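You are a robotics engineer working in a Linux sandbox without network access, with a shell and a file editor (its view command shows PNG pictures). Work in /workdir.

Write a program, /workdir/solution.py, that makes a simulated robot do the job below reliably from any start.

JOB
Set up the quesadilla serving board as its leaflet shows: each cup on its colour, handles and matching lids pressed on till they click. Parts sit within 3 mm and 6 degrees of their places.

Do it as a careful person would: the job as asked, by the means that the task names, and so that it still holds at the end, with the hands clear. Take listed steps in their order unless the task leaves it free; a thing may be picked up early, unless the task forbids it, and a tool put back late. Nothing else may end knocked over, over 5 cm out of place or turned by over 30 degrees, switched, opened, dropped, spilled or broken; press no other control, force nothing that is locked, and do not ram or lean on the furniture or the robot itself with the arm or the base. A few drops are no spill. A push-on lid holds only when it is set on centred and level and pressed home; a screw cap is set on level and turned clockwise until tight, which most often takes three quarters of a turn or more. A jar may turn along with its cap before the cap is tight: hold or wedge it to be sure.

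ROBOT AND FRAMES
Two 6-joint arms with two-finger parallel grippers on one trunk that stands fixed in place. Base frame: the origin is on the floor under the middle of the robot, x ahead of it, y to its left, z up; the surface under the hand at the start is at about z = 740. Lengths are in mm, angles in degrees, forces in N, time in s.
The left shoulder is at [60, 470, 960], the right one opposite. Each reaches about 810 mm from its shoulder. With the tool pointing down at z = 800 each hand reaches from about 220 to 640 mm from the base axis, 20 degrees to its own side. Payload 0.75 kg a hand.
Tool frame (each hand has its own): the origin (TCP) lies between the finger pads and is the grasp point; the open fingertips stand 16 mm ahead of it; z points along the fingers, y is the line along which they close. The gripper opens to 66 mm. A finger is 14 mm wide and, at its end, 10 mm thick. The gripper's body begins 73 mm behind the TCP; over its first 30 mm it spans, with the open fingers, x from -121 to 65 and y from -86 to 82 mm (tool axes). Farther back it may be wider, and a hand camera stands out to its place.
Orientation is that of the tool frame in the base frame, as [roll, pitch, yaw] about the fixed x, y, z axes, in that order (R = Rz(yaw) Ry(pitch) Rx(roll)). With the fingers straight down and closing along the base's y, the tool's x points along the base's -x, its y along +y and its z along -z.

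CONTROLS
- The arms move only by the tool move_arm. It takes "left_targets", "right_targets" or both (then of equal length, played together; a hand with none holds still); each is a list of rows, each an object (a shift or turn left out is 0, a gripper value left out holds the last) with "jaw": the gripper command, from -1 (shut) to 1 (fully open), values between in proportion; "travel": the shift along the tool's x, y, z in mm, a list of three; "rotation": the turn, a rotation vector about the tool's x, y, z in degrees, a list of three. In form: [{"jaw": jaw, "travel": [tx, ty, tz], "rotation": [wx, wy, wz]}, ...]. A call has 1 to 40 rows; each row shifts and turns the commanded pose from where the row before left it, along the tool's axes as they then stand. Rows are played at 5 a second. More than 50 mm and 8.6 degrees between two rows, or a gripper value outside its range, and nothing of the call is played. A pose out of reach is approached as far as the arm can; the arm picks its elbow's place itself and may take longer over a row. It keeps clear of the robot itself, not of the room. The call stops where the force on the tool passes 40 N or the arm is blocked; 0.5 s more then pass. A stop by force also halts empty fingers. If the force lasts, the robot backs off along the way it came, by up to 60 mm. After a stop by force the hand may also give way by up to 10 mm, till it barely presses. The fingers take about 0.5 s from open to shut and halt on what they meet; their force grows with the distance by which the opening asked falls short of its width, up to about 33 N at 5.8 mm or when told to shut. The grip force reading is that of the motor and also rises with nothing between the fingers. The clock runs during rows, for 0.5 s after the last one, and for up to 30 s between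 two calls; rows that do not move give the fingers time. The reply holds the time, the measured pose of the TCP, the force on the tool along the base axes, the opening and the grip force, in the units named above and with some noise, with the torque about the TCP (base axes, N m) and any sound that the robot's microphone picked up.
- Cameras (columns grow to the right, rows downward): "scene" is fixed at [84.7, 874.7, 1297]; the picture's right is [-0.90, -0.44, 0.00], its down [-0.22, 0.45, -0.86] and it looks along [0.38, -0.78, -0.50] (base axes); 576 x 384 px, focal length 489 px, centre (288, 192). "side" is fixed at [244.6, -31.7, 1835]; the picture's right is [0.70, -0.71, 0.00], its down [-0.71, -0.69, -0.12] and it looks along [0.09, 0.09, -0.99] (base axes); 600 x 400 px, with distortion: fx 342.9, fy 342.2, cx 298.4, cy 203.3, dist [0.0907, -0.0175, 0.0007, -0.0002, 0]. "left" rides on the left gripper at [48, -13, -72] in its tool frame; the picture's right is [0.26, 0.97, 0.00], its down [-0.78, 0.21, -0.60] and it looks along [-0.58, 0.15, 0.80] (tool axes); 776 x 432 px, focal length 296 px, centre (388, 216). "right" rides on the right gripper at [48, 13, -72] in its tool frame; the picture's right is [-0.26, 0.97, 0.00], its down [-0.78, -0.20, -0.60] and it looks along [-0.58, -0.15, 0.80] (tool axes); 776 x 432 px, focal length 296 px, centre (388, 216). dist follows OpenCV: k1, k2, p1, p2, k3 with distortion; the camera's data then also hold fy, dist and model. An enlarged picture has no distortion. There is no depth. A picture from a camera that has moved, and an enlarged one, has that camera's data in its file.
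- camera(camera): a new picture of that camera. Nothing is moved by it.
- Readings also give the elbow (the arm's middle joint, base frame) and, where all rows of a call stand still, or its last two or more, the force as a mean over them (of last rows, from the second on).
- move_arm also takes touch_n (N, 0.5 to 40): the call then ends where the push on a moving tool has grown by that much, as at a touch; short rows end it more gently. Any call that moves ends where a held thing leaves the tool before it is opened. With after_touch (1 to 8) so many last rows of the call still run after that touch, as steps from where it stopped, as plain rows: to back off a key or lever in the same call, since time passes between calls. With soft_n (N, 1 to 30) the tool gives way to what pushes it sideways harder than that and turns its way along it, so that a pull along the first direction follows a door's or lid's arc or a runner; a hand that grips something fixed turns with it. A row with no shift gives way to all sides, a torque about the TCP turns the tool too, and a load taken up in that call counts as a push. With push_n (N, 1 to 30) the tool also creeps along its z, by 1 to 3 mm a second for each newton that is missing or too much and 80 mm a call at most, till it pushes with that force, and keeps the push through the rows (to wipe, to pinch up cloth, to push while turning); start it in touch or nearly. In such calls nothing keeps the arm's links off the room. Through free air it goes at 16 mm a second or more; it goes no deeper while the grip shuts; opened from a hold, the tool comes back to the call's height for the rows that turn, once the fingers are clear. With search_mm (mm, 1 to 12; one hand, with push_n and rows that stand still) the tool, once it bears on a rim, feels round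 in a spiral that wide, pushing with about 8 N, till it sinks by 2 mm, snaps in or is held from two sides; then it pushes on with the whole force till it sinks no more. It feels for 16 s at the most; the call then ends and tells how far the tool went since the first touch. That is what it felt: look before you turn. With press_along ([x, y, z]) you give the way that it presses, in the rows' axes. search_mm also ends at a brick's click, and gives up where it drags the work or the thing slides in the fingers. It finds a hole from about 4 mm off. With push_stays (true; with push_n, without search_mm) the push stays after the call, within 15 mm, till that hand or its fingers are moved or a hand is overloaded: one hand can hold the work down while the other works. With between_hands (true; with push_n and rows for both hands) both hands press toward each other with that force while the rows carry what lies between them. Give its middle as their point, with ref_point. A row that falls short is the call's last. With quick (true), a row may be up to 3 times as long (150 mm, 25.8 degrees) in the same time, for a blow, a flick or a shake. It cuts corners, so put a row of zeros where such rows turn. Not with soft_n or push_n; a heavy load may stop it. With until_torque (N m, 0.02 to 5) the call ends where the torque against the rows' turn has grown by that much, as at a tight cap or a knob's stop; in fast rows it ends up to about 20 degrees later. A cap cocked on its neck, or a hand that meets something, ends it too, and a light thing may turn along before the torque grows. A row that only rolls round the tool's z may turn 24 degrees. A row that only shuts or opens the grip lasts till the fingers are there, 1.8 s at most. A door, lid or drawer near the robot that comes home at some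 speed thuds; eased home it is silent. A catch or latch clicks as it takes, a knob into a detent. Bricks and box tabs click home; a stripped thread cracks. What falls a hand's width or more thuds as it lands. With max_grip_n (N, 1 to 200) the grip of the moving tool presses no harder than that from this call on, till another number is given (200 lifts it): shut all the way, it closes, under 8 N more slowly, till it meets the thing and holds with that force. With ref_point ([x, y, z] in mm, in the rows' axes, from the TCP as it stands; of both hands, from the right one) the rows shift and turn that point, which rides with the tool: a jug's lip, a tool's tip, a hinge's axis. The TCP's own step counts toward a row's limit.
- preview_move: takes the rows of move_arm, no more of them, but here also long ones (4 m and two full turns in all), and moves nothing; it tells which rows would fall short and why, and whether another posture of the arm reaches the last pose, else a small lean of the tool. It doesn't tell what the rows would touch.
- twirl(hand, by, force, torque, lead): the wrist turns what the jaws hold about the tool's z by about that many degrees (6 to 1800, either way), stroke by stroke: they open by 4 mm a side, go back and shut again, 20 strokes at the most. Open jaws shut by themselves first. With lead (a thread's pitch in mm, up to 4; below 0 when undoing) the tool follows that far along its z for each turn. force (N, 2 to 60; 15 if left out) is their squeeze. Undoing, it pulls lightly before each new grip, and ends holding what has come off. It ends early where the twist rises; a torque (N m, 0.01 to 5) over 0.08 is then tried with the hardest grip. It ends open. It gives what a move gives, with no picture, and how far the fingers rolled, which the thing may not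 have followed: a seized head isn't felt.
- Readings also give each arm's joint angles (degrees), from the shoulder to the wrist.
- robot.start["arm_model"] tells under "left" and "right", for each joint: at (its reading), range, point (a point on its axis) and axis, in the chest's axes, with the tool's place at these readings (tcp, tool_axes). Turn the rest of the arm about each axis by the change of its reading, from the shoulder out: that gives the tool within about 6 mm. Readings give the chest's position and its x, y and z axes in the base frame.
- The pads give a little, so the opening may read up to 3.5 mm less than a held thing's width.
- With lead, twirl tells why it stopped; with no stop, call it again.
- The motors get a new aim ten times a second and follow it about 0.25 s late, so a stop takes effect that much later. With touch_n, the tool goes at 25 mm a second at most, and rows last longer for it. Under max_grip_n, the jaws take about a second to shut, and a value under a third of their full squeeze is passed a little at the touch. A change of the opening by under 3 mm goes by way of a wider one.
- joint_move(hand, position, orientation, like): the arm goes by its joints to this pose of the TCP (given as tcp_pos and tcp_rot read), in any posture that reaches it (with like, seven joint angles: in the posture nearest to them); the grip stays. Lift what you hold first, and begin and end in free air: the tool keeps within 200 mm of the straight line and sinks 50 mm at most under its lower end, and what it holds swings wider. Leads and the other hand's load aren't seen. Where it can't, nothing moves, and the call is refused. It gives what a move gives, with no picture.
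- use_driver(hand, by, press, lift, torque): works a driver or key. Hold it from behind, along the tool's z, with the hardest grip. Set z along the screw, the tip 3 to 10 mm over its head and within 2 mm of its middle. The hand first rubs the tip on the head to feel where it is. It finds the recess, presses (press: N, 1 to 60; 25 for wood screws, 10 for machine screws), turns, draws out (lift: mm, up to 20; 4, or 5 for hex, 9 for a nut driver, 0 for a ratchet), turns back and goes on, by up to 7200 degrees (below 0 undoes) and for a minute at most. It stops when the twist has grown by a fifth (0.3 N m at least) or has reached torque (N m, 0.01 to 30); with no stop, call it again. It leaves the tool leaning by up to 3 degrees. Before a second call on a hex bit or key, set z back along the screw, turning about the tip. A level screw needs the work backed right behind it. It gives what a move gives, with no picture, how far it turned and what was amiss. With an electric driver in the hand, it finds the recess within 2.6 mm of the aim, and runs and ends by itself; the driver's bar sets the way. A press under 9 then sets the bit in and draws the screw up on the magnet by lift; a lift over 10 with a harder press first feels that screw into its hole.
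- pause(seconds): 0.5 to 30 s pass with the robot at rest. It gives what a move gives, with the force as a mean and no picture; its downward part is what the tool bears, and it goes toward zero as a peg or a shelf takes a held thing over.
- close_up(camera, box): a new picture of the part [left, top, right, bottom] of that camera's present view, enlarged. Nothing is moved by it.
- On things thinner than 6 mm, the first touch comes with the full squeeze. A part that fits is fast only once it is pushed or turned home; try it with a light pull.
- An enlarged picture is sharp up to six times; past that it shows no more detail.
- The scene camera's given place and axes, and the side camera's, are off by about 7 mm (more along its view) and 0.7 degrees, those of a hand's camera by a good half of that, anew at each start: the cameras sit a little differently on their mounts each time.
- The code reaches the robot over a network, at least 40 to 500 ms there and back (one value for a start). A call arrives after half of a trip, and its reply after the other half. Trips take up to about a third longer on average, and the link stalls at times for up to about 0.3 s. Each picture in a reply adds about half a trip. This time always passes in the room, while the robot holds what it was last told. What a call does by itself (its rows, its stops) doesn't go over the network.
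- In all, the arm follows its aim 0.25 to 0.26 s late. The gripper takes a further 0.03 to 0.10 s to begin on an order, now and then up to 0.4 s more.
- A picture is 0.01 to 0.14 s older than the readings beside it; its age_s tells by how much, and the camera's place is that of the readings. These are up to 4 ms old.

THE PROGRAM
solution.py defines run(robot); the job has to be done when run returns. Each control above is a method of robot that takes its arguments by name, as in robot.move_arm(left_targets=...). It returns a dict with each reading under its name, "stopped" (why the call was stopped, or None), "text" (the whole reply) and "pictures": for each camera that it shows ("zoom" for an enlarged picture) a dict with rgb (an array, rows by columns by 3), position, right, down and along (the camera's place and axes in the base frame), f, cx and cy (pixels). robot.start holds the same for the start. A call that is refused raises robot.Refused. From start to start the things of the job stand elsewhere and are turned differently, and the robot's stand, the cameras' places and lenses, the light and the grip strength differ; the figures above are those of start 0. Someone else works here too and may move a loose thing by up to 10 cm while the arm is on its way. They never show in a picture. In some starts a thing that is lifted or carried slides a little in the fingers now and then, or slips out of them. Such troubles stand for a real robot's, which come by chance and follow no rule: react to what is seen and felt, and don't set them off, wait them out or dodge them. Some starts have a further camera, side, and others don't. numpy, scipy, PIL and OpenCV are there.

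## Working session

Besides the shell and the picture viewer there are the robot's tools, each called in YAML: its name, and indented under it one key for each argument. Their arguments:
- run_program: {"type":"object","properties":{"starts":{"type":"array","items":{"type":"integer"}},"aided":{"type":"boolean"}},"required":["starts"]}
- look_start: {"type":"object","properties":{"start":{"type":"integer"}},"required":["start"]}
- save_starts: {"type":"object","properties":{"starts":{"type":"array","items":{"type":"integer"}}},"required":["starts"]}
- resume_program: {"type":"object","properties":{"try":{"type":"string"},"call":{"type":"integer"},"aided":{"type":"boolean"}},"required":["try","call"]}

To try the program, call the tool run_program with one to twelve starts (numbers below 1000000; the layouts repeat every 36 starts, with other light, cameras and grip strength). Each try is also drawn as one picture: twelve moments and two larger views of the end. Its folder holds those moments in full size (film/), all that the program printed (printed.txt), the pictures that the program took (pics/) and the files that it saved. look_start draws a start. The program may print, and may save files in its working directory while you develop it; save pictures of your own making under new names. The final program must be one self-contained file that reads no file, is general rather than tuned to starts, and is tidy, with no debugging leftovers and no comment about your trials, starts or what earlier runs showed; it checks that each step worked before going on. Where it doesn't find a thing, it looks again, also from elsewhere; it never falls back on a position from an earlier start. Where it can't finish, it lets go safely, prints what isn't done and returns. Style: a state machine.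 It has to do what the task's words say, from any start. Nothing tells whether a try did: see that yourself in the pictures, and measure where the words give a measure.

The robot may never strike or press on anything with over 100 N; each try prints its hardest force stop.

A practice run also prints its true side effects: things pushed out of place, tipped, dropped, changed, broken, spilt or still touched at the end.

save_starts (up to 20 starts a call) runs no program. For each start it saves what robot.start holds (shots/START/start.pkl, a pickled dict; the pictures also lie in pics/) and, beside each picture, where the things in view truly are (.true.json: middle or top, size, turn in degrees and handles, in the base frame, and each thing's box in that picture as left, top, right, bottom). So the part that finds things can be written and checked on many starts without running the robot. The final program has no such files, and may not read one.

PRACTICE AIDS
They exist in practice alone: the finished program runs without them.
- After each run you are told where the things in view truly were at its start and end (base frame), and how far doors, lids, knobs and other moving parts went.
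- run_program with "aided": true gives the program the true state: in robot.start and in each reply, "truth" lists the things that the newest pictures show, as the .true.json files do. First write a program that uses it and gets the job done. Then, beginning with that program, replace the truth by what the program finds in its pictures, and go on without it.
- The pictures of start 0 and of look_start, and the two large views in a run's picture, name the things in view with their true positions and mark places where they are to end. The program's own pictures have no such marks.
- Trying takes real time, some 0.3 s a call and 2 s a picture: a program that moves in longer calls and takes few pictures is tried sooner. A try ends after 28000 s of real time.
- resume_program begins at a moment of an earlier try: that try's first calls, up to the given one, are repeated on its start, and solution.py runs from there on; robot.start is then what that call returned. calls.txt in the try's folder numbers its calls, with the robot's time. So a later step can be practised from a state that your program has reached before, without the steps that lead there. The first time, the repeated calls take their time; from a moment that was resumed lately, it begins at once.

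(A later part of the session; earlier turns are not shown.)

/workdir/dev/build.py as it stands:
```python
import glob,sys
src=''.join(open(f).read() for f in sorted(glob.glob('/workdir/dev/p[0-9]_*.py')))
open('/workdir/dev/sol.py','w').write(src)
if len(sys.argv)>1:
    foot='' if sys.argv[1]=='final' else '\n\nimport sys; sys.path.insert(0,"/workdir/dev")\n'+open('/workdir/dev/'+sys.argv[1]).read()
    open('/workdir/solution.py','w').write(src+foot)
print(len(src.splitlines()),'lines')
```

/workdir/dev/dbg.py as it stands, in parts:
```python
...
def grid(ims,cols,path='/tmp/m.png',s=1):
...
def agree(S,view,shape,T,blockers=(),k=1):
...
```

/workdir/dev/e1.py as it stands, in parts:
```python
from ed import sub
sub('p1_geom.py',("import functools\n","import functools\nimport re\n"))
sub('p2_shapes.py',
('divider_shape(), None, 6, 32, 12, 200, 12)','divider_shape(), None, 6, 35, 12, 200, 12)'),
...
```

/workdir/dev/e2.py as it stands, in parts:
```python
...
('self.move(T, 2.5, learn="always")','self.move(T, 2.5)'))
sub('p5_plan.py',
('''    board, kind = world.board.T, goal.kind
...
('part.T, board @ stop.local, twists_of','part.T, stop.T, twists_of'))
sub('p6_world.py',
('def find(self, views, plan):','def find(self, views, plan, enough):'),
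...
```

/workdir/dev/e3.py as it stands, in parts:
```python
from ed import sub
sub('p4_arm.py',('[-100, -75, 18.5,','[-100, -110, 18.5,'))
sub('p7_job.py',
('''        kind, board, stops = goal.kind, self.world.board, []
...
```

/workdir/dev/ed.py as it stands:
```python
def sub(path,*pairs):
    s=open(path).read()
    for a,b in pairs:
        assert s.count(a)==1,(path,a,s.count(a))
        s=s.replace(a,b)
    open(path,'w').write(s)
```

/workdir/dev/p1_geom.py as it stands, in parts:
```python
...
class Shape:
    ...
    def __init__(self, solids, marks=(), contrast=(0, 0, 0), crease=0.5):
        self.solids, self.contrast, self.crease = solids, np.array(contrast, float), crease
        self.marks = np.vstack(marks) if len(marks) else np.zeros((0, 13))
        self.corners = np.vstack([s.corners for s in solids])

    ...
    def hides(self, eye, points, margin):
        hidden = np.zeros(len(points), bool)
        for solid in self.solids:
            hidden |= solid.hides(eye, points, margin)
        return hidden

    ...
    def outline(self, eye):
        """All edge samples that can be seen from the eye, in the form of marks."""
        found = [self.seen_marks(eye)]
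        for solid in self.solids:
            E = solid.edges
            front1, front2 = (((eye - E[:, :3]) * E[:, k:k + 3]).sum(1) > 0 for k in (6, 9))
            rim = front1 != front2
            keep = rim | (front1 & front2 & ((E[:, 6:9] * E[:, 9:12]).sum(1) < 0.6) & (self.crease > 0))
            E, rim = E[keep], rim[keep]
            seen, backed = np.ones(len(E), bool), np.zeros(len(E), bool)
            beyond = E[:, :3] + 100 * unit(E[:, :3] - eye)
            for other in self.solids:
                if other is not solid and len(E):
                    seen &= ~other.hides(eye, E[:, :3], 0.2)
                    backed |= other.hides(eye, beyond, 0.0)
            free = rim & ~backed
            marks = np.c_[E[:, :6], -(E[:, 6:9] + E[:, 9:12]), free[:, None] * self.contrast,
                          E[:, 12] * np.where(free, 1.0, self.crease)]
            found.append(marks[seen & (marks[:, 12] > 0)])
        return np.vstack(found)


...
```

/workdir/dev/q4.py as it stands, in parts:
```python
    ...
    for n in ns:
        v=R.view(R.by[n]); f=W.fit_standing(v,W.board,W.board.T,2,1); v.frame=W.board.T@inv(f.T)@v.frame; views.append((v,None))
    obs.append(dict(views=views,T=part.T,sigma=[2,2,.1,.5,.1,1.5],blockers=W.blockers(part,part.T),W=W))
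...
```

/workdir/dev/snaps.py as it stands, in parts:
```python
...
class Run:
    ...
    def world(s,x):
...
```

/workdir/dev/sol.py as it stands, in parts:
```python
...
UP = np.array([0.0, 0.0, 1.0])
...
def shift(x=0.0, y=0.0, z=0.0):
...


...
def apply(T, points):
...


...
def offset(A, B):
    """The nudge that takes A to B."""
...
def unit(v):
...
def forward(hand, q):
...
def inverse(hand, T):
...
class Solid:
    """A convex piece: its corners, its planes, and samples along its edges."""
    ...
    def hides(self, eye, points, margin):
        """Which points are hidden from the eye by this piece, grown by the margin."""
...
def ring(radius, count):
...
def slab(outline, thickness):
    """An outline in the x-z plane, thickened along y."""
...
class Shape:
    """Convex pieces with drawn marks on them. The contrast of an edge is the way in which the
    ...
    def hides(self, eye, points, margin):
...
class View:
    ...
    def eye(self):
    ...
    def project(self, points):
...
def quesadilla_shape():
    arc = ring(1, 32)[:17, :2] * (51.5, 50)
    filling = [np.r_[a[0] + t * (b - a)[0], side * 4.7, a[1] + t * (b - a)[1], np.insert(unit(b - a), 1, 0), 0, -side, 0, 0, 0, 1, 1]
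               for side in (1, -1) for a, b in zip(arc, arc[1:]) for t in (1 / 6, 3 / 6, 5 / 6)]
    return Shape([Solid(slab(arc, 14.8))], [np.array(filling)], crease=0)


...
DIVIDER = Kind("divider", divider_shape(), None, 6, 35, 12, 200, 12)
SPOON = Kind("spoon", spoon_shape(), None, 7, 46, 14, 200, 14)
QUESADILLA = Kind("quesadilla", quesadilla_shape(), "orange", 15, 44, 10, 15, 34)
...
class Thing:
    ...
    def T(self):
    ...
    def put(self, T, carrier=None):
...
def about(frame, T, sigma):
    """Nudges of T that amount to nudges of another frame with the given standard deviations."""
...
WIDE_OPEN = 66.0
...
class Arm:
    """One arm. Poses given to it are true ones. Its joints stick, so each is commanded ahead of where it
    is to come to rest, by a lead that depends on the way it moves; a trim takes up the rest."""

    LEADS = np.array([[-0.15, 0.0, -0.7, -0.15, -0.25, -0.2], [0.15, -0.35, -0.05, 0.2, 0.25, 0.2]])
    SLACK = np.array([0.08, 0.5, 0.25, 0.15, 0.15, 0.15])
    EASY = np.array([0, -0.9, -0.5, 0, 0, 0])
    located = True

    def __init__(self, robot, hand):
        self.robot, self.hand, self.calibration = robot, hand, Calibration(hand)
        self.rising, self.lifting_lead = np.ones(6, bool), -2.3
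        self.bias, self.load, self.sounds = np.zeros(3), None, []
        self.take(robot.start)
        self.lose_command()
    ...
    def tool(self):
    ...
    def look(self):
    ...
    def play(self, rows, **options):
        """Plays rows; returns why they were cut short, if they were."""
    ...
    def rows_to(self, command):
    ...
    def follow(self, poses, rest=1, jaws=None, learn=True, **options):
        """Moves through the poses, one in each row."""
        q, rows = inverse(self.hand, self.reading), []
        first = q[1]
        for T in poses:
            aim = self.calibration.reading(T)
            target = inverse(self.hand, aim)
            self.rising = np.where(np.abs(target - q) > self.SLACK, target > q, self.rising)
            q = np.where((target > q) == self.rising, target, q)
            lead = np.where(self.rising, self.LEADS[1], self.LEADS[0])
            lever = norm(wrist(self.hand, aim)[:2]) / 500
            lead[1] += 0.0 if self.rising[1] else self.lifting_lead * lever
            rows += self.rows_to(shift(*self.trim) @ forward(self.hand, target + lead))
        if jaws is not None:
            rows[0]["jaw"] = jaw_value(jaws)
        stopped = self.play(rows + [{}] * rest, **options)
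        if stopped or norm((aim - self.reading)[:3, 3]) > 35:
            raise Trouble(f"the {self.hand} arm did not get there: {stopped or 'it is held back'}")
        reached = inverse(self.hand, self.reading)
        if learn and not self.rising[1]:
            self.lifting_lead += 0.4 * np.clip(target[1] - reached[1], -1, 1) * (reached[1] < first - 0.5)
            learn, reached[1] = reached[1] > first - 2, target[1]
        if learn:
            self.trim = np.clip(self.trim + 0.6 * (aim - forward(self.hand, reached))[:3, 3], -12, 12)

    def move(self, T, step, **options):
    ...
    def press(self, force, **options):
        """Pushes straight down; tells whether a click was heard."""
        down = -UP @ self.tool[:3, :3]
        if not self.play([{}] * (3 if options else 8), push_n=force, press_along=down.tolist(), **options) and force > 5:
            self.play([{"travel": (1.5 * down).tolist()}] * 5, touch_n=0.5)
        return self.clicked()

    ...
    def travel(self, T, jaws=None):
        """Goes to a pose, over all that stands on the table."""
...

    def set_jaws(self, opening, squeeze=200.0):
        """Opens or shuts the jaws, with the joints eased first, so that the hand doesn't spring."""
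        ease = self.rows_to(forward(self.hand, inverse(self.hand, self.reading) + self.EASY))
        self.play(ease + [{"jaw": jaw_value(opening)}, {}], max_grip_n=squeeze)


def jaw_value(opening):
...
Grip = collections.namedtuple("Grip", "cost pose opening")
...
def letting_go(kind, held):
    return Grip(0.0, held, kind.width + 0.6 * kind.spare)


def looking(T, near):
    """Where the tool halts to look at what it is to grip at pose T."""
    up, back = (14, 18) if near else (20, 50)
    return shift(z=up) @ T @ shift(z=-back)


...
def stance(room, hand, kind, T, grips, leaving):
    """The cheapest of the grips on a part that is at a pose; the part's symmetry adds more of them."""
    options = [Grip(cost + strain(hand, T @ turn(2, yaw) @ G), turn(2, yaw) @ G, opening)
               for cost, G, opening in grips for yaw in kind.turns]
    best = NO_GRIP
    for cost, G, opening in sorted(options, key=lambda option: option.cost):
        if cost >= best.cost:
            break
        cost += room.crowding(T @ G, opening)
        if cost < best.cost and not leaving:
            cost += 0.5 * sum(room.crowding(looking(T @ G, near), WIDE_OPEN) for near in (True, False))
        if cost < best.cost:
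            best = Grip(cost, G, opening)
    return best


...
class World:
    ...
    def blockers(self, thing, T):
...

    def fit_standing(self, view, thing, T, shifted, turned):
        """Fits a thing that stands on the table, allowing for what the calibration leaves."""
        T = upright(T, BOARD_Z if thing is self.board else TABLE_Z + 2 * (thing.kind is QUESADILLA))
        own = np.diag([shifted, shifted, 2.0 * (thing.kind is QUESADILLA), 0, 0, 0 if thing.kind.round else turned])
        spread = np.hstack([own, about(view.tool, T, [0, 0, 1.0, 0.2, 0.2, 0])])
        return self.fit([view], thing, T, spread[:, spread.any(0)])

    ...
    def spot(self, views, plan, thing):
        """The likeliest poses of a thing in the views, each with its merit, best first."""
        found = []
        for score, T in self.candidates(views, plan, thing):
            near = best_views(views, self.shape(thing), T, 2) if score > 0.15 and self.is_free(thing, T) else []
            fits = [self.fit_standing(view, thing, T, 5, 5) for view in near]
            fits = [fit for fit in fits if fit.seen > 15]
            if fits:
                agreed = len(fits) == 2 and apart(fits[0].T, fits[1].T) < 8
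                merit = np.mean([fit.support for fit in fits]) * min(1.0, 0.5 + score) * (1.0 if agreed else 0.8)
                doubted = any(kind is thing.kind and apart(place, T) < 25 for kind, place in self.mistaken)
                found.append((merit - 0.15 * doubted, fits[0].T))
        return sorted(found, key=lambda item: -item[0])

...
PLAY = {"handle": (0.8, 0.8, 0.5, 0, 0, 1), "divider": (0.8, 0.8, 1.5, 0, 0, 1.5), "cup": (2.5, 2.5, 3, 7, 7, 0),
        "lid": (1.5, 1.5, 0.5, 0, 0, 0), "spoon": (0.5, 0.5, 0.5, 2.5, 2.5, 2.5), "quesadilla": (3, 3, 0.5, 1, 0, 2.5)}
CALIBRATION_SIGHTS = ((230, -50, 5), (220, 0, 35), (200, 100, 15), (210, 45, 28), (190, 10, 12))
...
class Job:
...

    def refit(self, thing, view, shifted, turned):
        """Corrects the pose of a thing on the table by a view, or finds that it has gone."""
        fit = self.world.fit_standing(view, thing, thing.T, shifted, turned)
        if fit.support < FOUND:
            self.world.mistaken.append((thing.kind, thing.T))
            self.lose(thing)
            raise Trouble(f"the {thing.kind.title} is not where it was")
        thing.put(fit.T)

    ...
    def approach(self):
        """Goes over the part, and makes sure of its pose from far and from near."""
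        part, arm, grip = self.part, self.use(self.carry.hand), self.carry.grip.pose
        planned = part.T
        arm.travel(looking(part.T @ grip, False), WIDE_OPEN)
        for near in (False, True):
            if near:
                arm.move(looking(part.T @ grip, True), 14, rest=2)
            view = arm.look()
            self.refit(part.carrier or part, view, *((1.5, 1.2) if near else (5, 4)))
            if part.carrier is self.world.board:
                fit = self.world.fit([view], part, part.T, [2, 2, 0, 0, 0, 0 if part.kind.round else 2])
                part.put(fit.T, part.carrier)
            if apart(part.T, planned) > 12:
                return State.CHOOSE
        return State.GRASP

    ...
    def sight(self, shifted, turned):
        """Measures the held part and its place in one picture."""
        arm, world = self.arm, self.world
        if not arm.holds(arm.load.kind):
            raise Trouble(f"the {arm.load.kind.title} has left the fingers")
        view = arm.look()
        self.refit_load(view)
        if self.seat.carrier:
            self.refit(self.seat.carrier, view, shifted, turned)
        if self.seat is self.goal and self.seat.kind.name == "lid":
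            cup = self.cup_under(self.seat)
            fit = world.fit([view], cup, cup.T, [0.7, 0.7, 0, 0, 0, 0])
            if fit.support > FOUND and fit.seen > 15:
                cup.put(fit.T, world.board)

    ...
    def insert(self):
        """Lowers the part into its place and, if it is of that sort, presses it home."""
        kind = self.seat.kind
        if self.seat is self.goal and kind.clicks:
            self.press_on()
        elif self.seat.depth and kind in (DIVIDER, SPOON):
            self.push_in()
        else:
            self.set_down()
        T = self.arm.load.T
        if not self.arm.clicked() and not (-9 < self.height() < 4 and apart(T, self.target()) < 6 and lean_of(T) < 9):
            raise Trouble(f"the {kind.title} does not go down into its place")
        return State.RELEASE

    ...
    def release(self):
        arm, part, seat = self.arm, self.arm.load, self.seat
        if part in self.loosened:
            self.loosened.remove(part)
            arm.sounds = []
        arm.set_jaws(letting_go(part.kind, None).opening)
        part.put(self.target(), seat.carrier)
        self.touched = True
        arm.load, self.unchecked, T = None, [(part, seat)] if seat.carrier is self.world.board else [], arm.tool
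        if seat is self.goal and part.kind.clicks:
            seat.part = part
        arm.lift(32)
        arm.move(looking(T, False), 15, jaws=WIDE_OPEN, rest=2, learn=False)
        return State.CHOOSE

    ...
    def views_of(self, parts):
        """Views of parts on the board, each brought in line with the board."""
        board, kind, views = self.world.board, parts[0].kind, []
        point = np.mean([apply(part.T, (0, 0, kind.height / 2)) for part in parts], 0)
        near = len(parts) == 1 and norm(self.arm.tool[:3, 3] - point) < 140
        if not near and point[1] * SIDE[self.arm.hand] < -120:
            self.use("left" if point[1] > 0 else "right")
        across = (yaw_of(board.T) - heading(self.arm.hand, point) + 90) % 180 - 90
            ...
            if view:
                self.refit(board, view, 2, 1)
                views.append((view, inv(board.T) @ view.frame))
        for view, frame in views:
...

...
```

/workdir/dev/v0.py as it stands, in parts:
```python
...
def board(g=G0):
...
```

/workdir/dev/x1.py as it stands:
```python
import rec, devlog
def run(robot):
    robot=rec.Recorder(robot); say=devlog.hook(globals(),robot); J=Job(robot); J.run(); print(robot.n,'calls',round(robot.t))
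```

```bash
cd /workdir/dev; cp -r /workdir/dev /tmp/dev_backup_$(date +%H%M); cat > /tmp/e.py <<'EOF'
import sys; sys.path.insert(0,'/workdir/dev')
from ed import sub
sub('p2_shapes.py',
('''    arc = ring(1, 32)[:17, :2] * (51.5, 50)
    filling = [np.r_[a[0] + t * (b - a)[0], side * 4.7, a[1] + t * (b - a)[1], np.insert(unit(b - a), 1, 0), 0, -side, 0, 0, 0, 1, 1]
               for side in (1, -1) for a, b in zip(arc, arc[1:]) for t in (1 / 6, 3 / 6, 5 / 6)]
    return Shape([Solid(slab(arc, 14.8))], [np.array(filling)], crease=0)
''','''    arc = ring(1, 32)[:17, :2]
    tortillas = [Solid(slab(arc * (51.9, 50.8), 2.5) + (0, y, 0)) for y in (-5.8, 5.8)]
    return Shape(tortillas + [Solid(slab(arc * (51.1, 49.1), 9.1))])
'''))
sub('p4_arm.py',
('''    SLACK = np.array([0.08, 0.5, 0.25, 0.15, 0.15, 0.15])
''','''    SLACK = np.array([[0.08, 0.5, 0.25, 0.15, 0.15, 0.15], [0.08, 0.12, 0.25, 0.15, 0.15, 0.15]])
'''),
('''np.where(np.abs(target - q) > self.SLACK, target > q, self.rising)''','''target - q > np.where(self.rising, -self.SLACK[0], self.SLACK[1])'''),
('''        down = -UP @ self.tool[:3, :3]
''','''        if not self.rising[1]:
            self.play(self.easing())
        down = -UP @ self.tool[:3, :3]
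'''),
('''    def set_jaws(self, opening, squeeze=200.0):
        """Opens or shuts the jaws, with the joints eased first, so that the hand doesn't spring."""
        ease = self.rows_to(forward(self.hand, inverse(self.hand, self.reading) + self.EASY))
        self.play(ease + [{"jaw": jaw_value(opening)}, {}], max_grip_n=squeeze)
''','''    def easing(self):
        """Rows that take the strain off the joints, so that the hand doesn't spring."""
        self.rising[1] = True
        return self.rows_to(forward(self.hand, inverse(self.hand, self.reading) + self.EASY))

    def set_jaws(self, opening, squeeze=200.0):
        self.play(self.easing() + [{"jaw": jaw_value(opening)}, {}], max_grip_n=squeeze)
'''))
sub('p5_plan.py',
('''    return Grip(0.0, held, kind.width + 0.6 * kind.spare)
''','''    return Grip(0.0, held, kind.width + kind.spare * (1.0 if kind.name == "cup" else 0.6))
'''),
('''def looking(T, near):
    """Where the tool halts to look at what it is to grip at pose T."""
    up, back = (14, 18) if near else (20, 50)
    return shift(z=up) @ T @ shift(z=-back)
''','''def looking(kind, T, near):
    """Where the tool halts to look at what it is to grip at pose T. From far it sees both ends of a quesadilla."""
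    up, back, aside = (14, 18, 0) if near else (20, 50, 30 * (kind is QUESADILLA))
    return shift(z=up) @ T @ shift(x=aside, z=-back)
'''),
('looking(T @ G, near)','looking(kind, T @ G, near)'))
sub('p6_world.py',
('def fit_standing(self, view, thing','def fit_standing(self, views, thing'),
('about(view.tool, T, [0, 0, 1.0','about(views[-1].tool, T, [0, 0, 1.0'),
('self.fit([view], thing, T, spread','self.fit(views, thing, T, spread'),
('self.fit_standing(view, thing, T, 5, 5)','self.fit_standing([view], thing, T, 5, 5)'))
sub('p7_job.py',
('"spoon": (0.5, 0.5, 0.5, 2.5, 2.5, 2.5)','"spoon": (0.5, 0.5, 0.5, 2, 2, 6)'),
('''    def refit(self, thing, view, shifted, turned):
        """Corrects the pose of a thing on the table by a view, or finds that it has gone."""
        fit = self.world.fit_standing(view, thing''','''    def refit(self, thing, views, shifted, turned):
        """Corrects the pose of a thing on the table by some views, or finds that it has gone."""
        fit = self.world.fit_standing(views, thing'''),
('''        planned = part.T
        arm.travel(looking(part.T @ grip, False), WIDE_OPEN)
        for near in (False, True):
            if near:
                arm.move(looking(part.T @ grip, True), 14, rest=2)
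            view = arm.look()
            self.refit(part.carrier or part, view, *((1.5, 1.2) if near else (5, 4)))
            if part.carrier is self.world.board:
                fit = self.world.fit([view], part''','''        planned, views = part.T, []
        arm.travel(looking(part.kind, part.T @ grip, False), WIDE_OPEN)
        for near in (False, True):
            if near:
                arm.move(looking(part.kind, part.T @ grip, True), 14, rest=2)
            views = views * (part.kind is QUESADILLA) + [arm.look()]
            self.refit(part.carrier or part, views, *((1.5, 1.2) if near else (5, 4)))
            if part.carrier is self.world.board:
                fit = self.world.fit(views, part'''),
('self.refit(self.seat.carrier, view,','self.refit(self.seat.carrier, [view],'),
('self.refit(board, view, 2, 1)','self.refit(board, [view], 2, 1)'),
('looking(T, False), 15','looking(part.kind, T, False), 15'),
('elif self.seat.depth and kind in (DIVIDER, SPOON):','elif self.seat.depth and kind is not QUESADILLA:'),
)
EOF
python /tmp/e.py && python build.py x1.py && sed -i 's/fit_standing(v,/fit_standing([v],/' /tmp/v[4-7].py; grep -n "fit_standing\|looking(" *.py | grep -v "^p[0-9]\|^sol.py"
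cat > /tmp/v8.py <<'EOF'
import sys; sys.path.insert(0,'/workdir/dev')
import snaps, sol as S, dbg, numpy as np, cv2, pickle
np.set_printoptions(suppress=True,precision=1,linewidth=200,floatmode='fixed')
new=S.QUESADILLA.shape
arc = S.ring(1, 32)[:17, :2] * (51.5, 50)
def marks(arc,y): return np.array([np.r_[a[0] + t * (b - a)[0], side * y, a[1] + t * (b - a)[1], np.insert(S.unit(b - a), 1, 0), 0, -side, 0, 0, 0, 1, 1] for side in (1, -1) for a, b in zip(arc, arc[1:]) for t in (1 / 6, 3 / 6, 5 / 6)])
old=S.Shape([S.Solid(S.slab(arc, 14.8))], [marks(arc,4.7)], crease=0)
for run in sys.argv[1:]:
  R=snaps.Run('/workdir/runs/'+run)
  for x in R.snaps:
    W,allt=R.world(x); p=allt[x['part']]
    if p.kind is not S.QUESADILLA or x['state'] not in('APPROACH','ALIGN') or not p.located: continue
    v=R.view(x); out=[]; T=p.T
    for sh in (old,new):
        S.QUESADILLA.shape=sh
        if x['state']=='APPROACH' and p.where=='table': f=W.fit_standing([v],p,T,5,4)
        elif x['state']=='ALIGN': f=W.fit([v],p,T,S.about(v.tool@S.PADS,T,[1,.4,1,.8,1.4,.8]))
        else: continue
        out+=['%.2f %3.0f'%(f.support,f.seen),S.offset(T,f.T)]
    if out: print(run[4:],x['n'],x['state'][:3],*out)
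EOF
python /tmp/v8.py 018_start9 018_start1 017_start5
```

```text
1746 lines
b1.py:10:        f=W.fit_standing(v,W.board,W.board.T,2,1); tr.append(f.support)
b1.py:13:            g=W.fit_standing(v,W.board,T0@flat(r*np.cos(a),r*np.sin(a),0,rng.normal()*3),3,2); fa.append(g.support)
b2.py:6:    f=W.fit_standing(v,W.board,W.board.T,2,1); print(n,f.support,f.seen)
c2.py:9:            f=W.fit_standing(v,W.board,W.board.T,2,1); W.board.put(f.T)
e2.py:150:('''        arm.move(looking(T, False), 15, jaws=WIDE_OPEN, rest=2, learn=False)
e2.py:152:''','''        arm.move(looking(T, False), 15, jaws=WIDE_OPEN, rest=2, learn=False)
q4.py:19:        v=R.view(R.by[n]); f=W.fit_standing(v,W.board,W.board.T,2,1); v.frame=W.board.T@inv(f.T)@v.frame; views.append((v,None))
start9 616 APP 0.66 149 [ 1.7  0.5  0.3 -0.1  0.0  0.4] 0.59 163 [ 1.2 -0.2 -1.6 -0.3  0.0  0.4]
start9 618 APP 0.67 154 [-1.0  0.2 -0.3  0.1  0.0 -0.4] 0.58 169 [-1.0  0.3  0.3  0.1  0.0 -0.6]
start9 626 ALI 0.77  94 [ 1.0 -0.3 -1.7  0.1 -0.7 -0.0] 0.83  98 [ 0.9 -0.6 -1.1 -0.2 -0.6 -0.0]
start9 628 ALI 0.78  97 [ 0.4  0.1 -0.7 -0.0 -0.2 -0.3] 0.77  99 [-0.7 -0.3 -0.6 -0.4  0.5 -0.4]
start9 643 APP 0.71 137 [ 0.7  0.6  0.2  0.0 -0.0  0.2] 0.49 151 [ 0.1  0.3 -0.4 -0.0 -0.0  0.2]
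start9 645 APP 0.85 140 [-0.8  0.2 -0.4 -0.0  0.0 -0.2] 0.77 143 [ 1.7  0.5  0.4  0.0 -0.0 -0.3]
start9 653 ALI 0.78  90 [ 0.9 -0.2 -1.2  0.1 -0.6 -0.2] 0.84  91 [ 0.1 -0.5 -0.8 -0.3 -0.1 -0.2]
start9 655 ALI 0.72  88 [ 0.2  0.1 -2.2  0.7 -0.1  0.2] 0.78  93 [-0.0 -0.2 -1.9  0.1 -0.0  0.1]
start9 670 APP 0.76 117 [ 2.7  1.0  0.4 -0.0 -0.0  0.7] 0.61 114 [12.6  1.2  0.9  0.1 -0.0  2.3]
start9 672 APP 0.81 128 [ 0.0  0.2  0.3  0.0  0.0 -0.3] 0.74 131 [ 5.3  0.5  0.1  0.1 -0.0 -0.2]
start9 681 ALI 0.65  85 [ 0.5  0.2 -0.9  0.6 -0.4 -0.2] 0.75  88 [-0.0 -0.1 -0.9  0.0  0.0 -0.2]
start9 683 ALI 0.72  86 [ 0.4  0.1 -0.2  0.0 -0.3 -0.2] 0.81  88 [-0.5 -0.2 -0.2 -0.4  0.3 -0.3]
start9 698 APP 0.56 115 [ 1.9 -2.6 -1.8 -0.0 -0.0  0.3] 0.61 124 [ 4.2 -3.0 -3.7 -0.0 -0.0  0.0]
start9 700 APP 0.69 120 [-0.2 -0.3 -0.0  0.0  0.0  0.5] 0.66 127 [-0.4 -0.0 -0.4 -0.0  0.0  0.4]
start9 708 ALI 0.70  88 [ 2.2  0.4  1.0  0.1 -1.5 -0.1] 0.84  95 [ 1.6  0.1  1.2  0.0 -1.0 -0.2]
start9 710 ALI 0.65  88 [ 1.4  0.3  0.2  0.0 -1.1 -0.1] 0.77  94 [ 0.9 -0.1  0.5 -0.0 -0.6 -0.2]
start9 734 ALI 0.75  85 [ 0.8  0.7 -1.5  1.1 -0.5  0.2] 0.75  87 [ 0.6  0.4 -1.5  0.5 -0.4  0.0]
start9 736 ALI 0.79  85 [ 0.5  0.1 -0.5  0.1 -0.4 -0.1] 0.78  88 [ 0.3 -0.2 -0.6 -0.4 -0.2 -0.4]
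start1 548 APP 0.65 186 [-0.1  0.2 -1.3 -0.1  0.0  0.2] 0.56 204 [-0.2 -0.2 -1.3 -0.2  0.1  0.1]
start1 550 APP 0.67 183 [-0.5  0.1 -0.5  0.0 -0.0 -0.5] 0.61 199 [-0.6  0.4  0.9  0.1 -0.0 -0.6]
start1 558 ALI 0.72 121 [ 0.1  0.2 -0.6  0.1 -0.1 -0.2] 0.78 128 [-0.1  0.0 -0.3 -0.1  0.0 -0.1]
start1 560 ALI 0.72 123 [-0.0 -0.1 -0.5 -0.2  0.0 -0.1] 0.79 127 [-0.1 -0.3 -0.0 -0.4  0.1  0.0]
start1 575 APP 0.45 138 [-0.3  1.6 -2.0  0.2  0.0  1.5] 0.54 149 [ 0.7  2.5 -5.1  0.1  0.0  0.9]
start1 586 APP 0.47 142 [ 0.0  0.7 -0.4  0.1 -0.0  1.7] 0.61 151 [-0.8  1.2 -3.2  0.0  0.0  1.0]
start1 588 APP 0.73 138 [-5.5 -1.4  0.4 -0.2  0.0 -1.6] 0.70 148 [-6.3 -1.8  2.6 -0.2  0.0 -1.8]
start1 596 ALI 0.67 105 [-0.2  0.4 -0.5  0.4  0.1 -0.3] 0.84 109 [-0.6  0.1  0.6 -0.1  0.4 -0.2]
start1 598 ALI 0.70 105 [-0.0  0.1 -0.2  0.0 -0.0 -0.1] 0.87 109 [-0.2 -0.3  0.9 -0.4  0.2 -0.0]
start1 612 APP 0.80 150 [-3.4  2.1  1.1  0.2  0.0  1.3] 0.66 164 [-3.0  2.2  1.4  0.1  0.0  0.8]
start1 614 APP 0.78 155 [ 0.7 -0.0  0.1  0.0 -0.0 -0.1] 0.71 166 [-0.2 -0.3  1.7 -0.1 -0.0 -0.3]
start1 622 ALI 0.72 116 [ 0.6  0.3 -0.9  0.5 -0.4 -0.4] 0.82 118 [-0.3  0.0 -0.3 -0.0  0.2 -0.2]
start1 624 ALI 0.71 117 [ 0.3  0.0 -0.0  0.0 -0.2 -0.1] 0.81 118 [-0.5 -0.3  0.4 -0.5  0.3  0.0]
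start1 637 APP 0.66 139 [ 3.6  0.2  0.9  0.3 -0.0  0.3] 0.58 150 [ 2.1  0.0  1.7  0.2 -0.0  0.0]
start1 639 APP 0.70 129 [-2.6  0.3 -1.8 -0.0  0.0  0.2] 0.62 138 [-4.3 -0.0 -0.7 -0.0  0.0  0.0]
start1 651 APP 0.65 131 [ 2.5 -0.4  3.0  0.0 -0.0  0.0] 0.53 140 [ 1.2 -0.6  3.8 -0.0 -0.0 -0.4]
start1 653 APP 0.69 131 [-3.9  0.3 -2.2  0.0  0.0  0.1] 0.62 138 [-5.8 -0.0 -1.2 -0.0  0.0 -0.1]
start1 661 ALI 0.67 106 [ 0.8  0.5  1.4  0.2 -0.7 -0.4] 0.76 111 [-0.7  0.2  1.6 -0.0  0.3 -0.5]
start1 663 ALI 0.68 105 [-1.1  0.1 -0.6 -0.0  0.7  0.3] 0.81 110 [-2.4 -0.2 -0.3 -0.3  1.6  0.2]
start1 703 ALI 0.70 110 [ 1.2  1.1 -1.7  1.8 -0.8  0.3] 0.67 114 [ 0.4  0.8 -1.4  1.3 -0.2  0.2]
start1 705 ALI 0.69 109 [ 0.3  0.1 -0.5  0.3 -0.2 -0.4] 0.66 114 [-0.5 -0.2 -0.3 -0.2  0.4 -0.4]
start5 712 APP 0.77 152 [-1.8 -0.5  2.5 -0.1  0.0  0.0] 0.55 168 [-0.6  0.1  0.9 -0.1  0.0 -0.2]
start5 714 APP 0.68 150 [-0.9  0.2  0.3 -0.0 -0.0 -0.1] 0.62 152 [-7.3  1.1 -2.1 -0.0  0.0  2.3]
start5 722 ALI 0.72 105 [ 0.2  0.1 -0.4  0.5 -0.1 -0.8] 0.78 115 [-0.2 -0.1  0.5  0.0  0.1 -0.5]
start5 724 ALI 0.77 106 [ 0.5 -0.1  0.1  0.0 -0.5 -0.0] 0.81 115 [-0.2 -0.3  0.7 -0.4  0.1  0.2]
start5 742 APP 0.80 149 [-3.5 -0.7  0.0 -0.0  0.0 -2.7] 0.64 161 [-3.5 -0.7  1.0 -0.1  0.1 -3.1]
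start5 744 APP 0.72 149 [-1.2 -0.1  0.3 -0.0 -0.0 -0.0] 0.63 164 [-0.9 -0.2  1.5 -0.1 -0.0 -0.6]
start5 752 ALI 0.72 103 [ 0.5  0.3 -0.3  0.6 -0.2 -0.8] 0.77 104 [-0.4  0.1  0.5  0.2  0.2 -0.3]
start5 754 ALI 0.75 103 [ 0.5 -0.1 -0.0  0.0 -0.5 -0.1] 0.80 105 [-0.2 -0.3  0.7 -0.4  0.1  0.2]
start5 769 APP 0.64 159 [-2.1 -0.7 -3.4 -0.2 -0.0  0.5] 0.62 173 [-2.6 -0.9 -3.5 -0.3 -0.0  0.3]
start5 771 APP 0.60 153 [-0.1  0.1  0.1  0.1 -0.0 -0.1] 0.48 168 [-1.5 -0.7 -1.9 -0.1 -0.0  0.1]
start5 779 ALI 0.72 103 [ 0.6  0.2 -1.1  0.6 -0.4 -0.1] 0.79 104 [ 0.1 -0.1 -0.4  0.2 -0.1 -0.0]
start5 781 ALI 0.76 103 [-0.2 -0.1 -0.8  0.1  0.1 -0.4] 0.78 104 [-0.9 -0.4 -0.2 -0.3  0.5 -0.2]
start5 798 APP 0.61 131 [ 0.2  0.3 -0.6 -0.2  0.0  1.5] 0.55 142 [ 0.1  0.3 -0.0 -0.1  0.0  1.4]
start5 800 APP 0.38 132 [-1.9  0.1  0.7  0.2  0.0  0.7] 0.38 129 [ 6.4  0.2 -0.7  0.2 -0.0  3.1]
start5 808 ALI 0.63  95 [ 0.6  0.6 -1.7  0.9 -0.5  0.4] 0.75 104 [-0.1  0.2 -1.7  0.5 -0.0  0.3]
start5 810 ALI 0.69  97 [-0.0  0.0 -0.9  0.2  0.0 -0.1] 0.77 104 [-0.7 -0.3 -1.0 -0.2  0.5 -0.2]
```

```bash
cd /workdir/dev; cat > /tmp/v9.py <<'EOF'
import sys; sys.path.insert(0,'/workdir/dev')
import snaps, sol as S, dbg, numpy as np, cv2, pickle
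np.set_printoptions(suppress=True,precision=2,linewidth=200,floatmode='fixed')
H=S.ring(1, 32)[:17, :2]
def marks(arc,y,w=1): return np.array([np.r_[a[0] + t * (b - a)[0], side * y, a[1] + t * (b - a)[1], np.insert(S.unit(b - a), 1, 0), 0, -side, 0, 0, 0, 1, w] for side in (1, -1) for a, b in zip(arc, arc[1:]) for t in (1 / 6, 3 / 6, 5 / 6)])
def three(): return [S.Solid(S.slab(H * (51.9, 50.8), 2.5) + (0, y, 0)) for y in (-5.8, 5.8)]+[S.Solid(S.slab(H * (51.1, 49.1), 9.1))]
class Q(S.Shape):
    def seen_marks(s,eye):
        m=s.marks.copy(); far=m[:,1]*(eye[1]-m[:,1])<0
        m[far,:3]*=(51.1/51.9,1,49.1/50.8)
        return m[~s.hides(eye,m[:,:3],-.3)]
V={'old':S.Shape([S.Solid(S.slab(H*(51.5,50), 14.8))], [marks(H*(51.5,50),4.7)], crease=0),
   'new':S.Shape(three()),
   'new+m':S.Shape(three(),[marks(H*(51.9,50.8),4.55)],crease=0),
   'new+mQ':Q(three(),[marks(H*(51.9,50.8),4.55)],crease=0),
   'slab+mQ':Q([S.Solid(S.slab(H*(51.9,50.8), 14.1))],[marks(H*(51.9,50.8),4.55)],crease=0),
   'new+mQ.3':Q(three(),[marks(H*(51.9,50.8),4.55)],crease=0.3)}
V['slab+mQ'].hides0=V['slab+mQ'].hides
V['slab+mQ'].seen_marks=lambda eye:V['new+mQ'].seen_marks(eye)
res={k:{'APP':[],'ALI':[],'CHE':[]} for k in V}
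for run in sys.argv[1:]:
  R=snaps.Run('/workdir/runs/'+run)
  for x in R.snaps:
    W,allt=R.world(x); p=allt[x['part']]
    if p.kind is not S.QUESADILLA or x['state'] not in('APPROACH','ALIGN','CHECK') or not p.located: continue
    v=R.view(x); T=p.T
    if x['state']=='CHECK':
        W.board.put(W.fit_standing([v],W.board,W.board.T,2,1).T); T=p.T
    for k,sh in V.items():
        S.QUESADILLA.shape=sh; r=[]
        for dx in (-3,3):
          if x['state']=='APPROACH' and p.where=='table': f=W.fit_standing([v],p,T@S.shift(dx),5,4)
          elif x['state']=='ALIGN': f=W.fit([v],p,T@S.shift(dx),S.about(v.tool@S.PADS,T,[3,.4,1,.8,1.4,.8]))
          elif x['state']=='CHECK': f=W.fit([v],p,T@S.shift(dx),[3,3,.5,1,0,2.5])
          else: continue
          r.append(np.r_[f.support,S.offset(T,f.T)[[0,2]]])
        if r and f.seen>20: res[k][x['state'][:3]].append(np.r_[np.mean(r,0),abs(r[0][1]-r[1][1])])
for k in V:
    print('%-9s'%k,*['%s sup %.2f min %.2f x %.1f±%.1f z %.1f±%.1f inst %.1f |'%(s,a[:,0].mean(),a[:,0].min(),a[:,1].mean(),a[:,1].std(),a[:,2].mean(),a[:,2].std(),a[:,3].mean()) for s,a in ((s,np.array(a)) for s,a in res[k].items())])
EOF
OMP_NUM_THREADS=1 python /tmp/v9.py 018_start9 018_start1 017_start5
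```

```text
old       APP sup 0.68 min 0.44 x -0.6±2.2 z -0.0±1.4 inst 1.6 | ALI sup 0.72 min 0.63 x 0.3±1.0 z -0.7±0.7 inst 1.6 | CHE sup 0.71 min 0.47 x -1.1±1.2 z -0.1±0.1 inst 0.5 |
new       APP sup 0.60 min 0.45 x 0.2±3.1 z -0.3±2.1 inst 3.7 | ALI sup 0.78 min 0.66 x -0.4±1.1 z -0.2±0.9 inst 1.4 | CHE sup 0.72 min 0.45 x -1.2±1.2 z -0.1±0.2 inst 0.5 |
new+m     APP sup 0.63 min 0.44 x -0.4±2.9 z 0.4±1.9 inst 2.8 | ALI sup 0.73 min 0.65 x -0.5±1.1 z -0.5±0.8 inst 1.4 | CHE sup 0.77 min 0.50 x -1.2±1.2 z -0.1±0.1 inst 0.4 |
new+mQ    APP sup 0.63 min 0.45 x -1.1±2.8 z 0.2±2.0 inst 2.6 | ALI sup 0.74 min 0.62 x -0.2±0.9 z -0.3±0.8 inst 1.4 | CHE sup 0.76 min 0.55 x -1.3±1.2 z -0.1±0.1 inst 0.9 |
slab+mQ   APP sup 0.63 min 0.47 x -0.6±2.8 z 0.2±2.1 inst 1.0 | ALI sup 0.74 min 0.62 x -0.3±1.2 z -0.4±0.9 inst 1.5 | CHE sup 0.75 min 0.55 x -1.4±1.4 z -0.1±0.1 inst 0.6 |
new+mQ.3  APP sup 0.62 min 0.48 x -1.0±2.8 z 1.0±1.7 inst 2.5 | ALI sup 0.73 min 0.62 x -0.2±0.9 z -0.3±0.8 inst 1.4 | CHE sup 0.74 min 0.50 x -1.2±1.2 z -0.1±0.1 inst 0.8 |
```

```bash
cd /workdir/dev; cat > /tmp/v10.py <<'EOF'
exec(open('/tmp/v9.py').read().split('res={')[0])
ims=[]
for run,ns in (('018_start9',(643,670)),('018_start1',(586,651)),('017_start5',(798,800))):
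  R=snaps.Run('/workdir/runs/'+run)
  for n in ns:
    x=R.by[n]; W,allt=R.world(x); p=allt[x['part']]; v=R.view(x)
    for k in ('old','new+m'):
        S.QUESADILLA.shape=V[k]; f=W.fit_standing([v],p,p.T,5,4)
        im=dbg.agree(S,v,V[k],f.T,W.blockers(p,f.T),k=2); c=(v.project(S.apply(f.T,[(0,0,25)]))[0]*2).astype(int)
        im=cv2.copyMakeBorder(im,500,500,500,500,0); ims.append(im[c[1]+230:c[1]+730,c[0]+320:c[0]+680])
dbg.grid(ims,4)
EOF
python /tmp/v10.py
```

```text
(no output)
```

View /tmp/m.png

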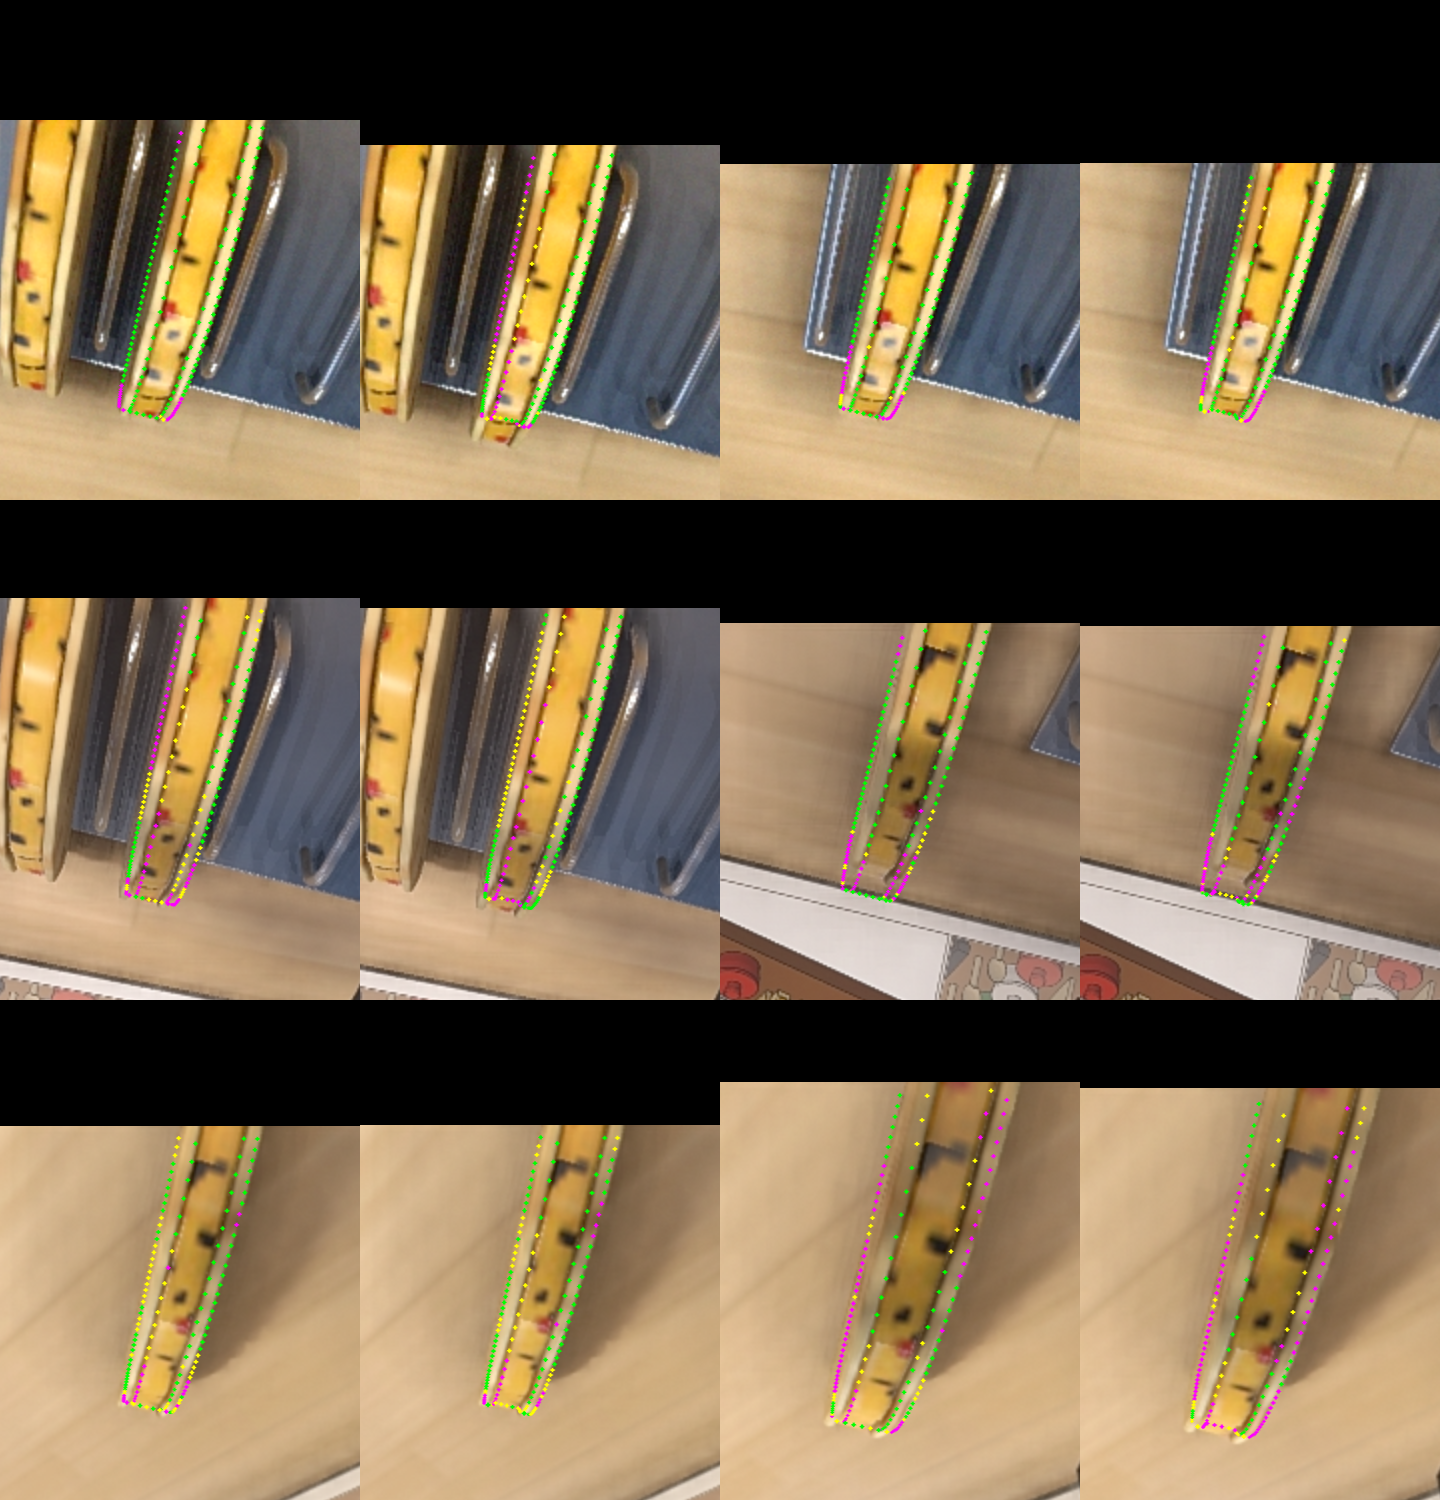

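```bash
cd /workdir/dev; cat > /tmp/e.py <<'EOF'
import sys; sys.path.insert(0,'/workdir/dev')
from ed import sub
sub('p1_geom.py',
('''        self.solids, self.contrast, self.crease = solids, np.array(contrast, float), crease
''','''        self.solids, self.contrasts, self.crease = solids, np.broadcast_to(contrast, (len(solids), 3)), crease
'''),
('''        for solid in self.solids:
            E = solid.edges
''','''        for solid, contrast in zip(self.solids, self.contrasts):
            E = solid.edges
'''),
('free[:, None] * self.contrast,','free[:, None] * contrast,'))
EOF
python /tmp/e.py; python build.py x1.py
python - <<'EOF'
s=open('/tmp/v9.py').read()
a=s.index("V={'old'"); b=s.index("res={")
s=s[:a]+'''def three(st=2,t=2.5): return [S.Solid(S.slab(H * (51.9, 50.8), t) + (0, y, 0)) for y in (-4.55-t/2, 4.55+t/2)]+[S.Solid(S.slab(H * (51.1, 49.1), 9.1),st)]
C=[(0,0,0),(0,0,0),(0,0,1)]
V={'old':S.Shape([S.Solid(S.slab(H*(51.5,50), 14.8))], [marks(H*(51.5,50),4.7)], crease=0),
   'new+m':S.Shape(three(),[marks(H*(51.9,50.8),4.55)],C,crease=0),
   'new+m.7':S.Shape(three(.7),[marks(H*(51.9,50.8),4.55)],C,crease=0),
   'new+m.7t':S.Shape(three(.7,2.8),[marks(H*(51.9,50.8),4.6)],C,crease=0),
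   'new+m.4t':S.Shape(three(.4,2.8),[marks(H*(51.9,50.8),4.6)],C,crease=0),
   'mid.7t':S.Shape(three(.7,2.8),[marks(H*(51.5,50),4.4)],C,crease=0),
   'new+mQ.7':Q(three(.7,2.8),[marks(H*(51.9,50.8),4.55)],C,crease=0)}
'''+s[b:]
open('/tmp/v9.py','w').write(s)
EOF
OMP_NUM_THREADS=1 python /tmp/v9.py 018_start9 018_start1 017_start5
```

```text
1746 lines
old       APP sup 0.68 min 0.44 x -0.6±2.2 z -0.0±1.4 inst 1.6 | ALI sup 0.72 min 0.63 x 0.3±1.0 z -0.7±0.7 inst 1.6 | CHE sup 0.71 min 0.48 x -1.1±1.3 z -0.1±0.1 inst 0.6 |
new+m     APP sup 0.63 min 0.41 x -0.4±2.6 z 0.4±2.0 inst 1.5 | ALI sup 0.72 min 0.64 x -0.3±1.1 z -0.5±0.8 inst 1.4 | CHE sup 0.76 min 0.50 x -1.2±1.3 z -0.1±0.1 inst 0.5 |
new+m.7   APP sup 0.64 min 0.46 x -0.5±2.7 z 0.5±2.0 inst 1.1 | ALI sup 0.72 min 0.62 x -0.2±1.2 z -0.5±0.9 inst 1.3 | CHE sup 0.75 min 0.50 x -1.3±1.4 z -0.1±0.1 inst 0.4 |
new+m.7t  APP sup 0.67 min 0.50 x -0.4±1.7 z 0.2±1.4 inst 1.3 | ALI sup 0.71 min 0.64 x 0.3±1.1 z -0.8±0.9 inst 1.5 | CHE sup 0.71 min 0.49 x -1.3±1.4 z -0.1±0.1 inst 0.4 |
new+m.4t  APP sup 0.68 min 0.44 x -0.6±2.3 z -0.0±1.5 inst 1.1 | ALI sup 0.71 min 0.64 x 0.4±1.2 z -0.8±0.9 inst 1.3 | CHE sup 0.70 min 0.47 x -1.3±1.4 z -0.1±0.1 inst 0.4 |
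mid.7t    APP sup 0.64 min 0.41 x -0.8±1.7 z 0.3±1.4 inst 1.7 | ALI sup 0.73 min 0.63 x 0.3±1.2 z -0.7±0.9 inst 1.4 | CHE sup 0.69 min 0.51 x -1.3±1.4 z -0.1±0.1 inst 0.4 |
new+mQ.7  APP sup 0.65 min 0.40 x -0.6±2.0 z 0.0±1.5 inst 1.7 | ALI sup 0.73 min 0.62 x 0.5±1.1 z -0.7±0.9 inst 1.4 | CHE sup 0.68 min 0.45 x -1.3±1.4 z -0.1±0.1 inst 0.4 |
```

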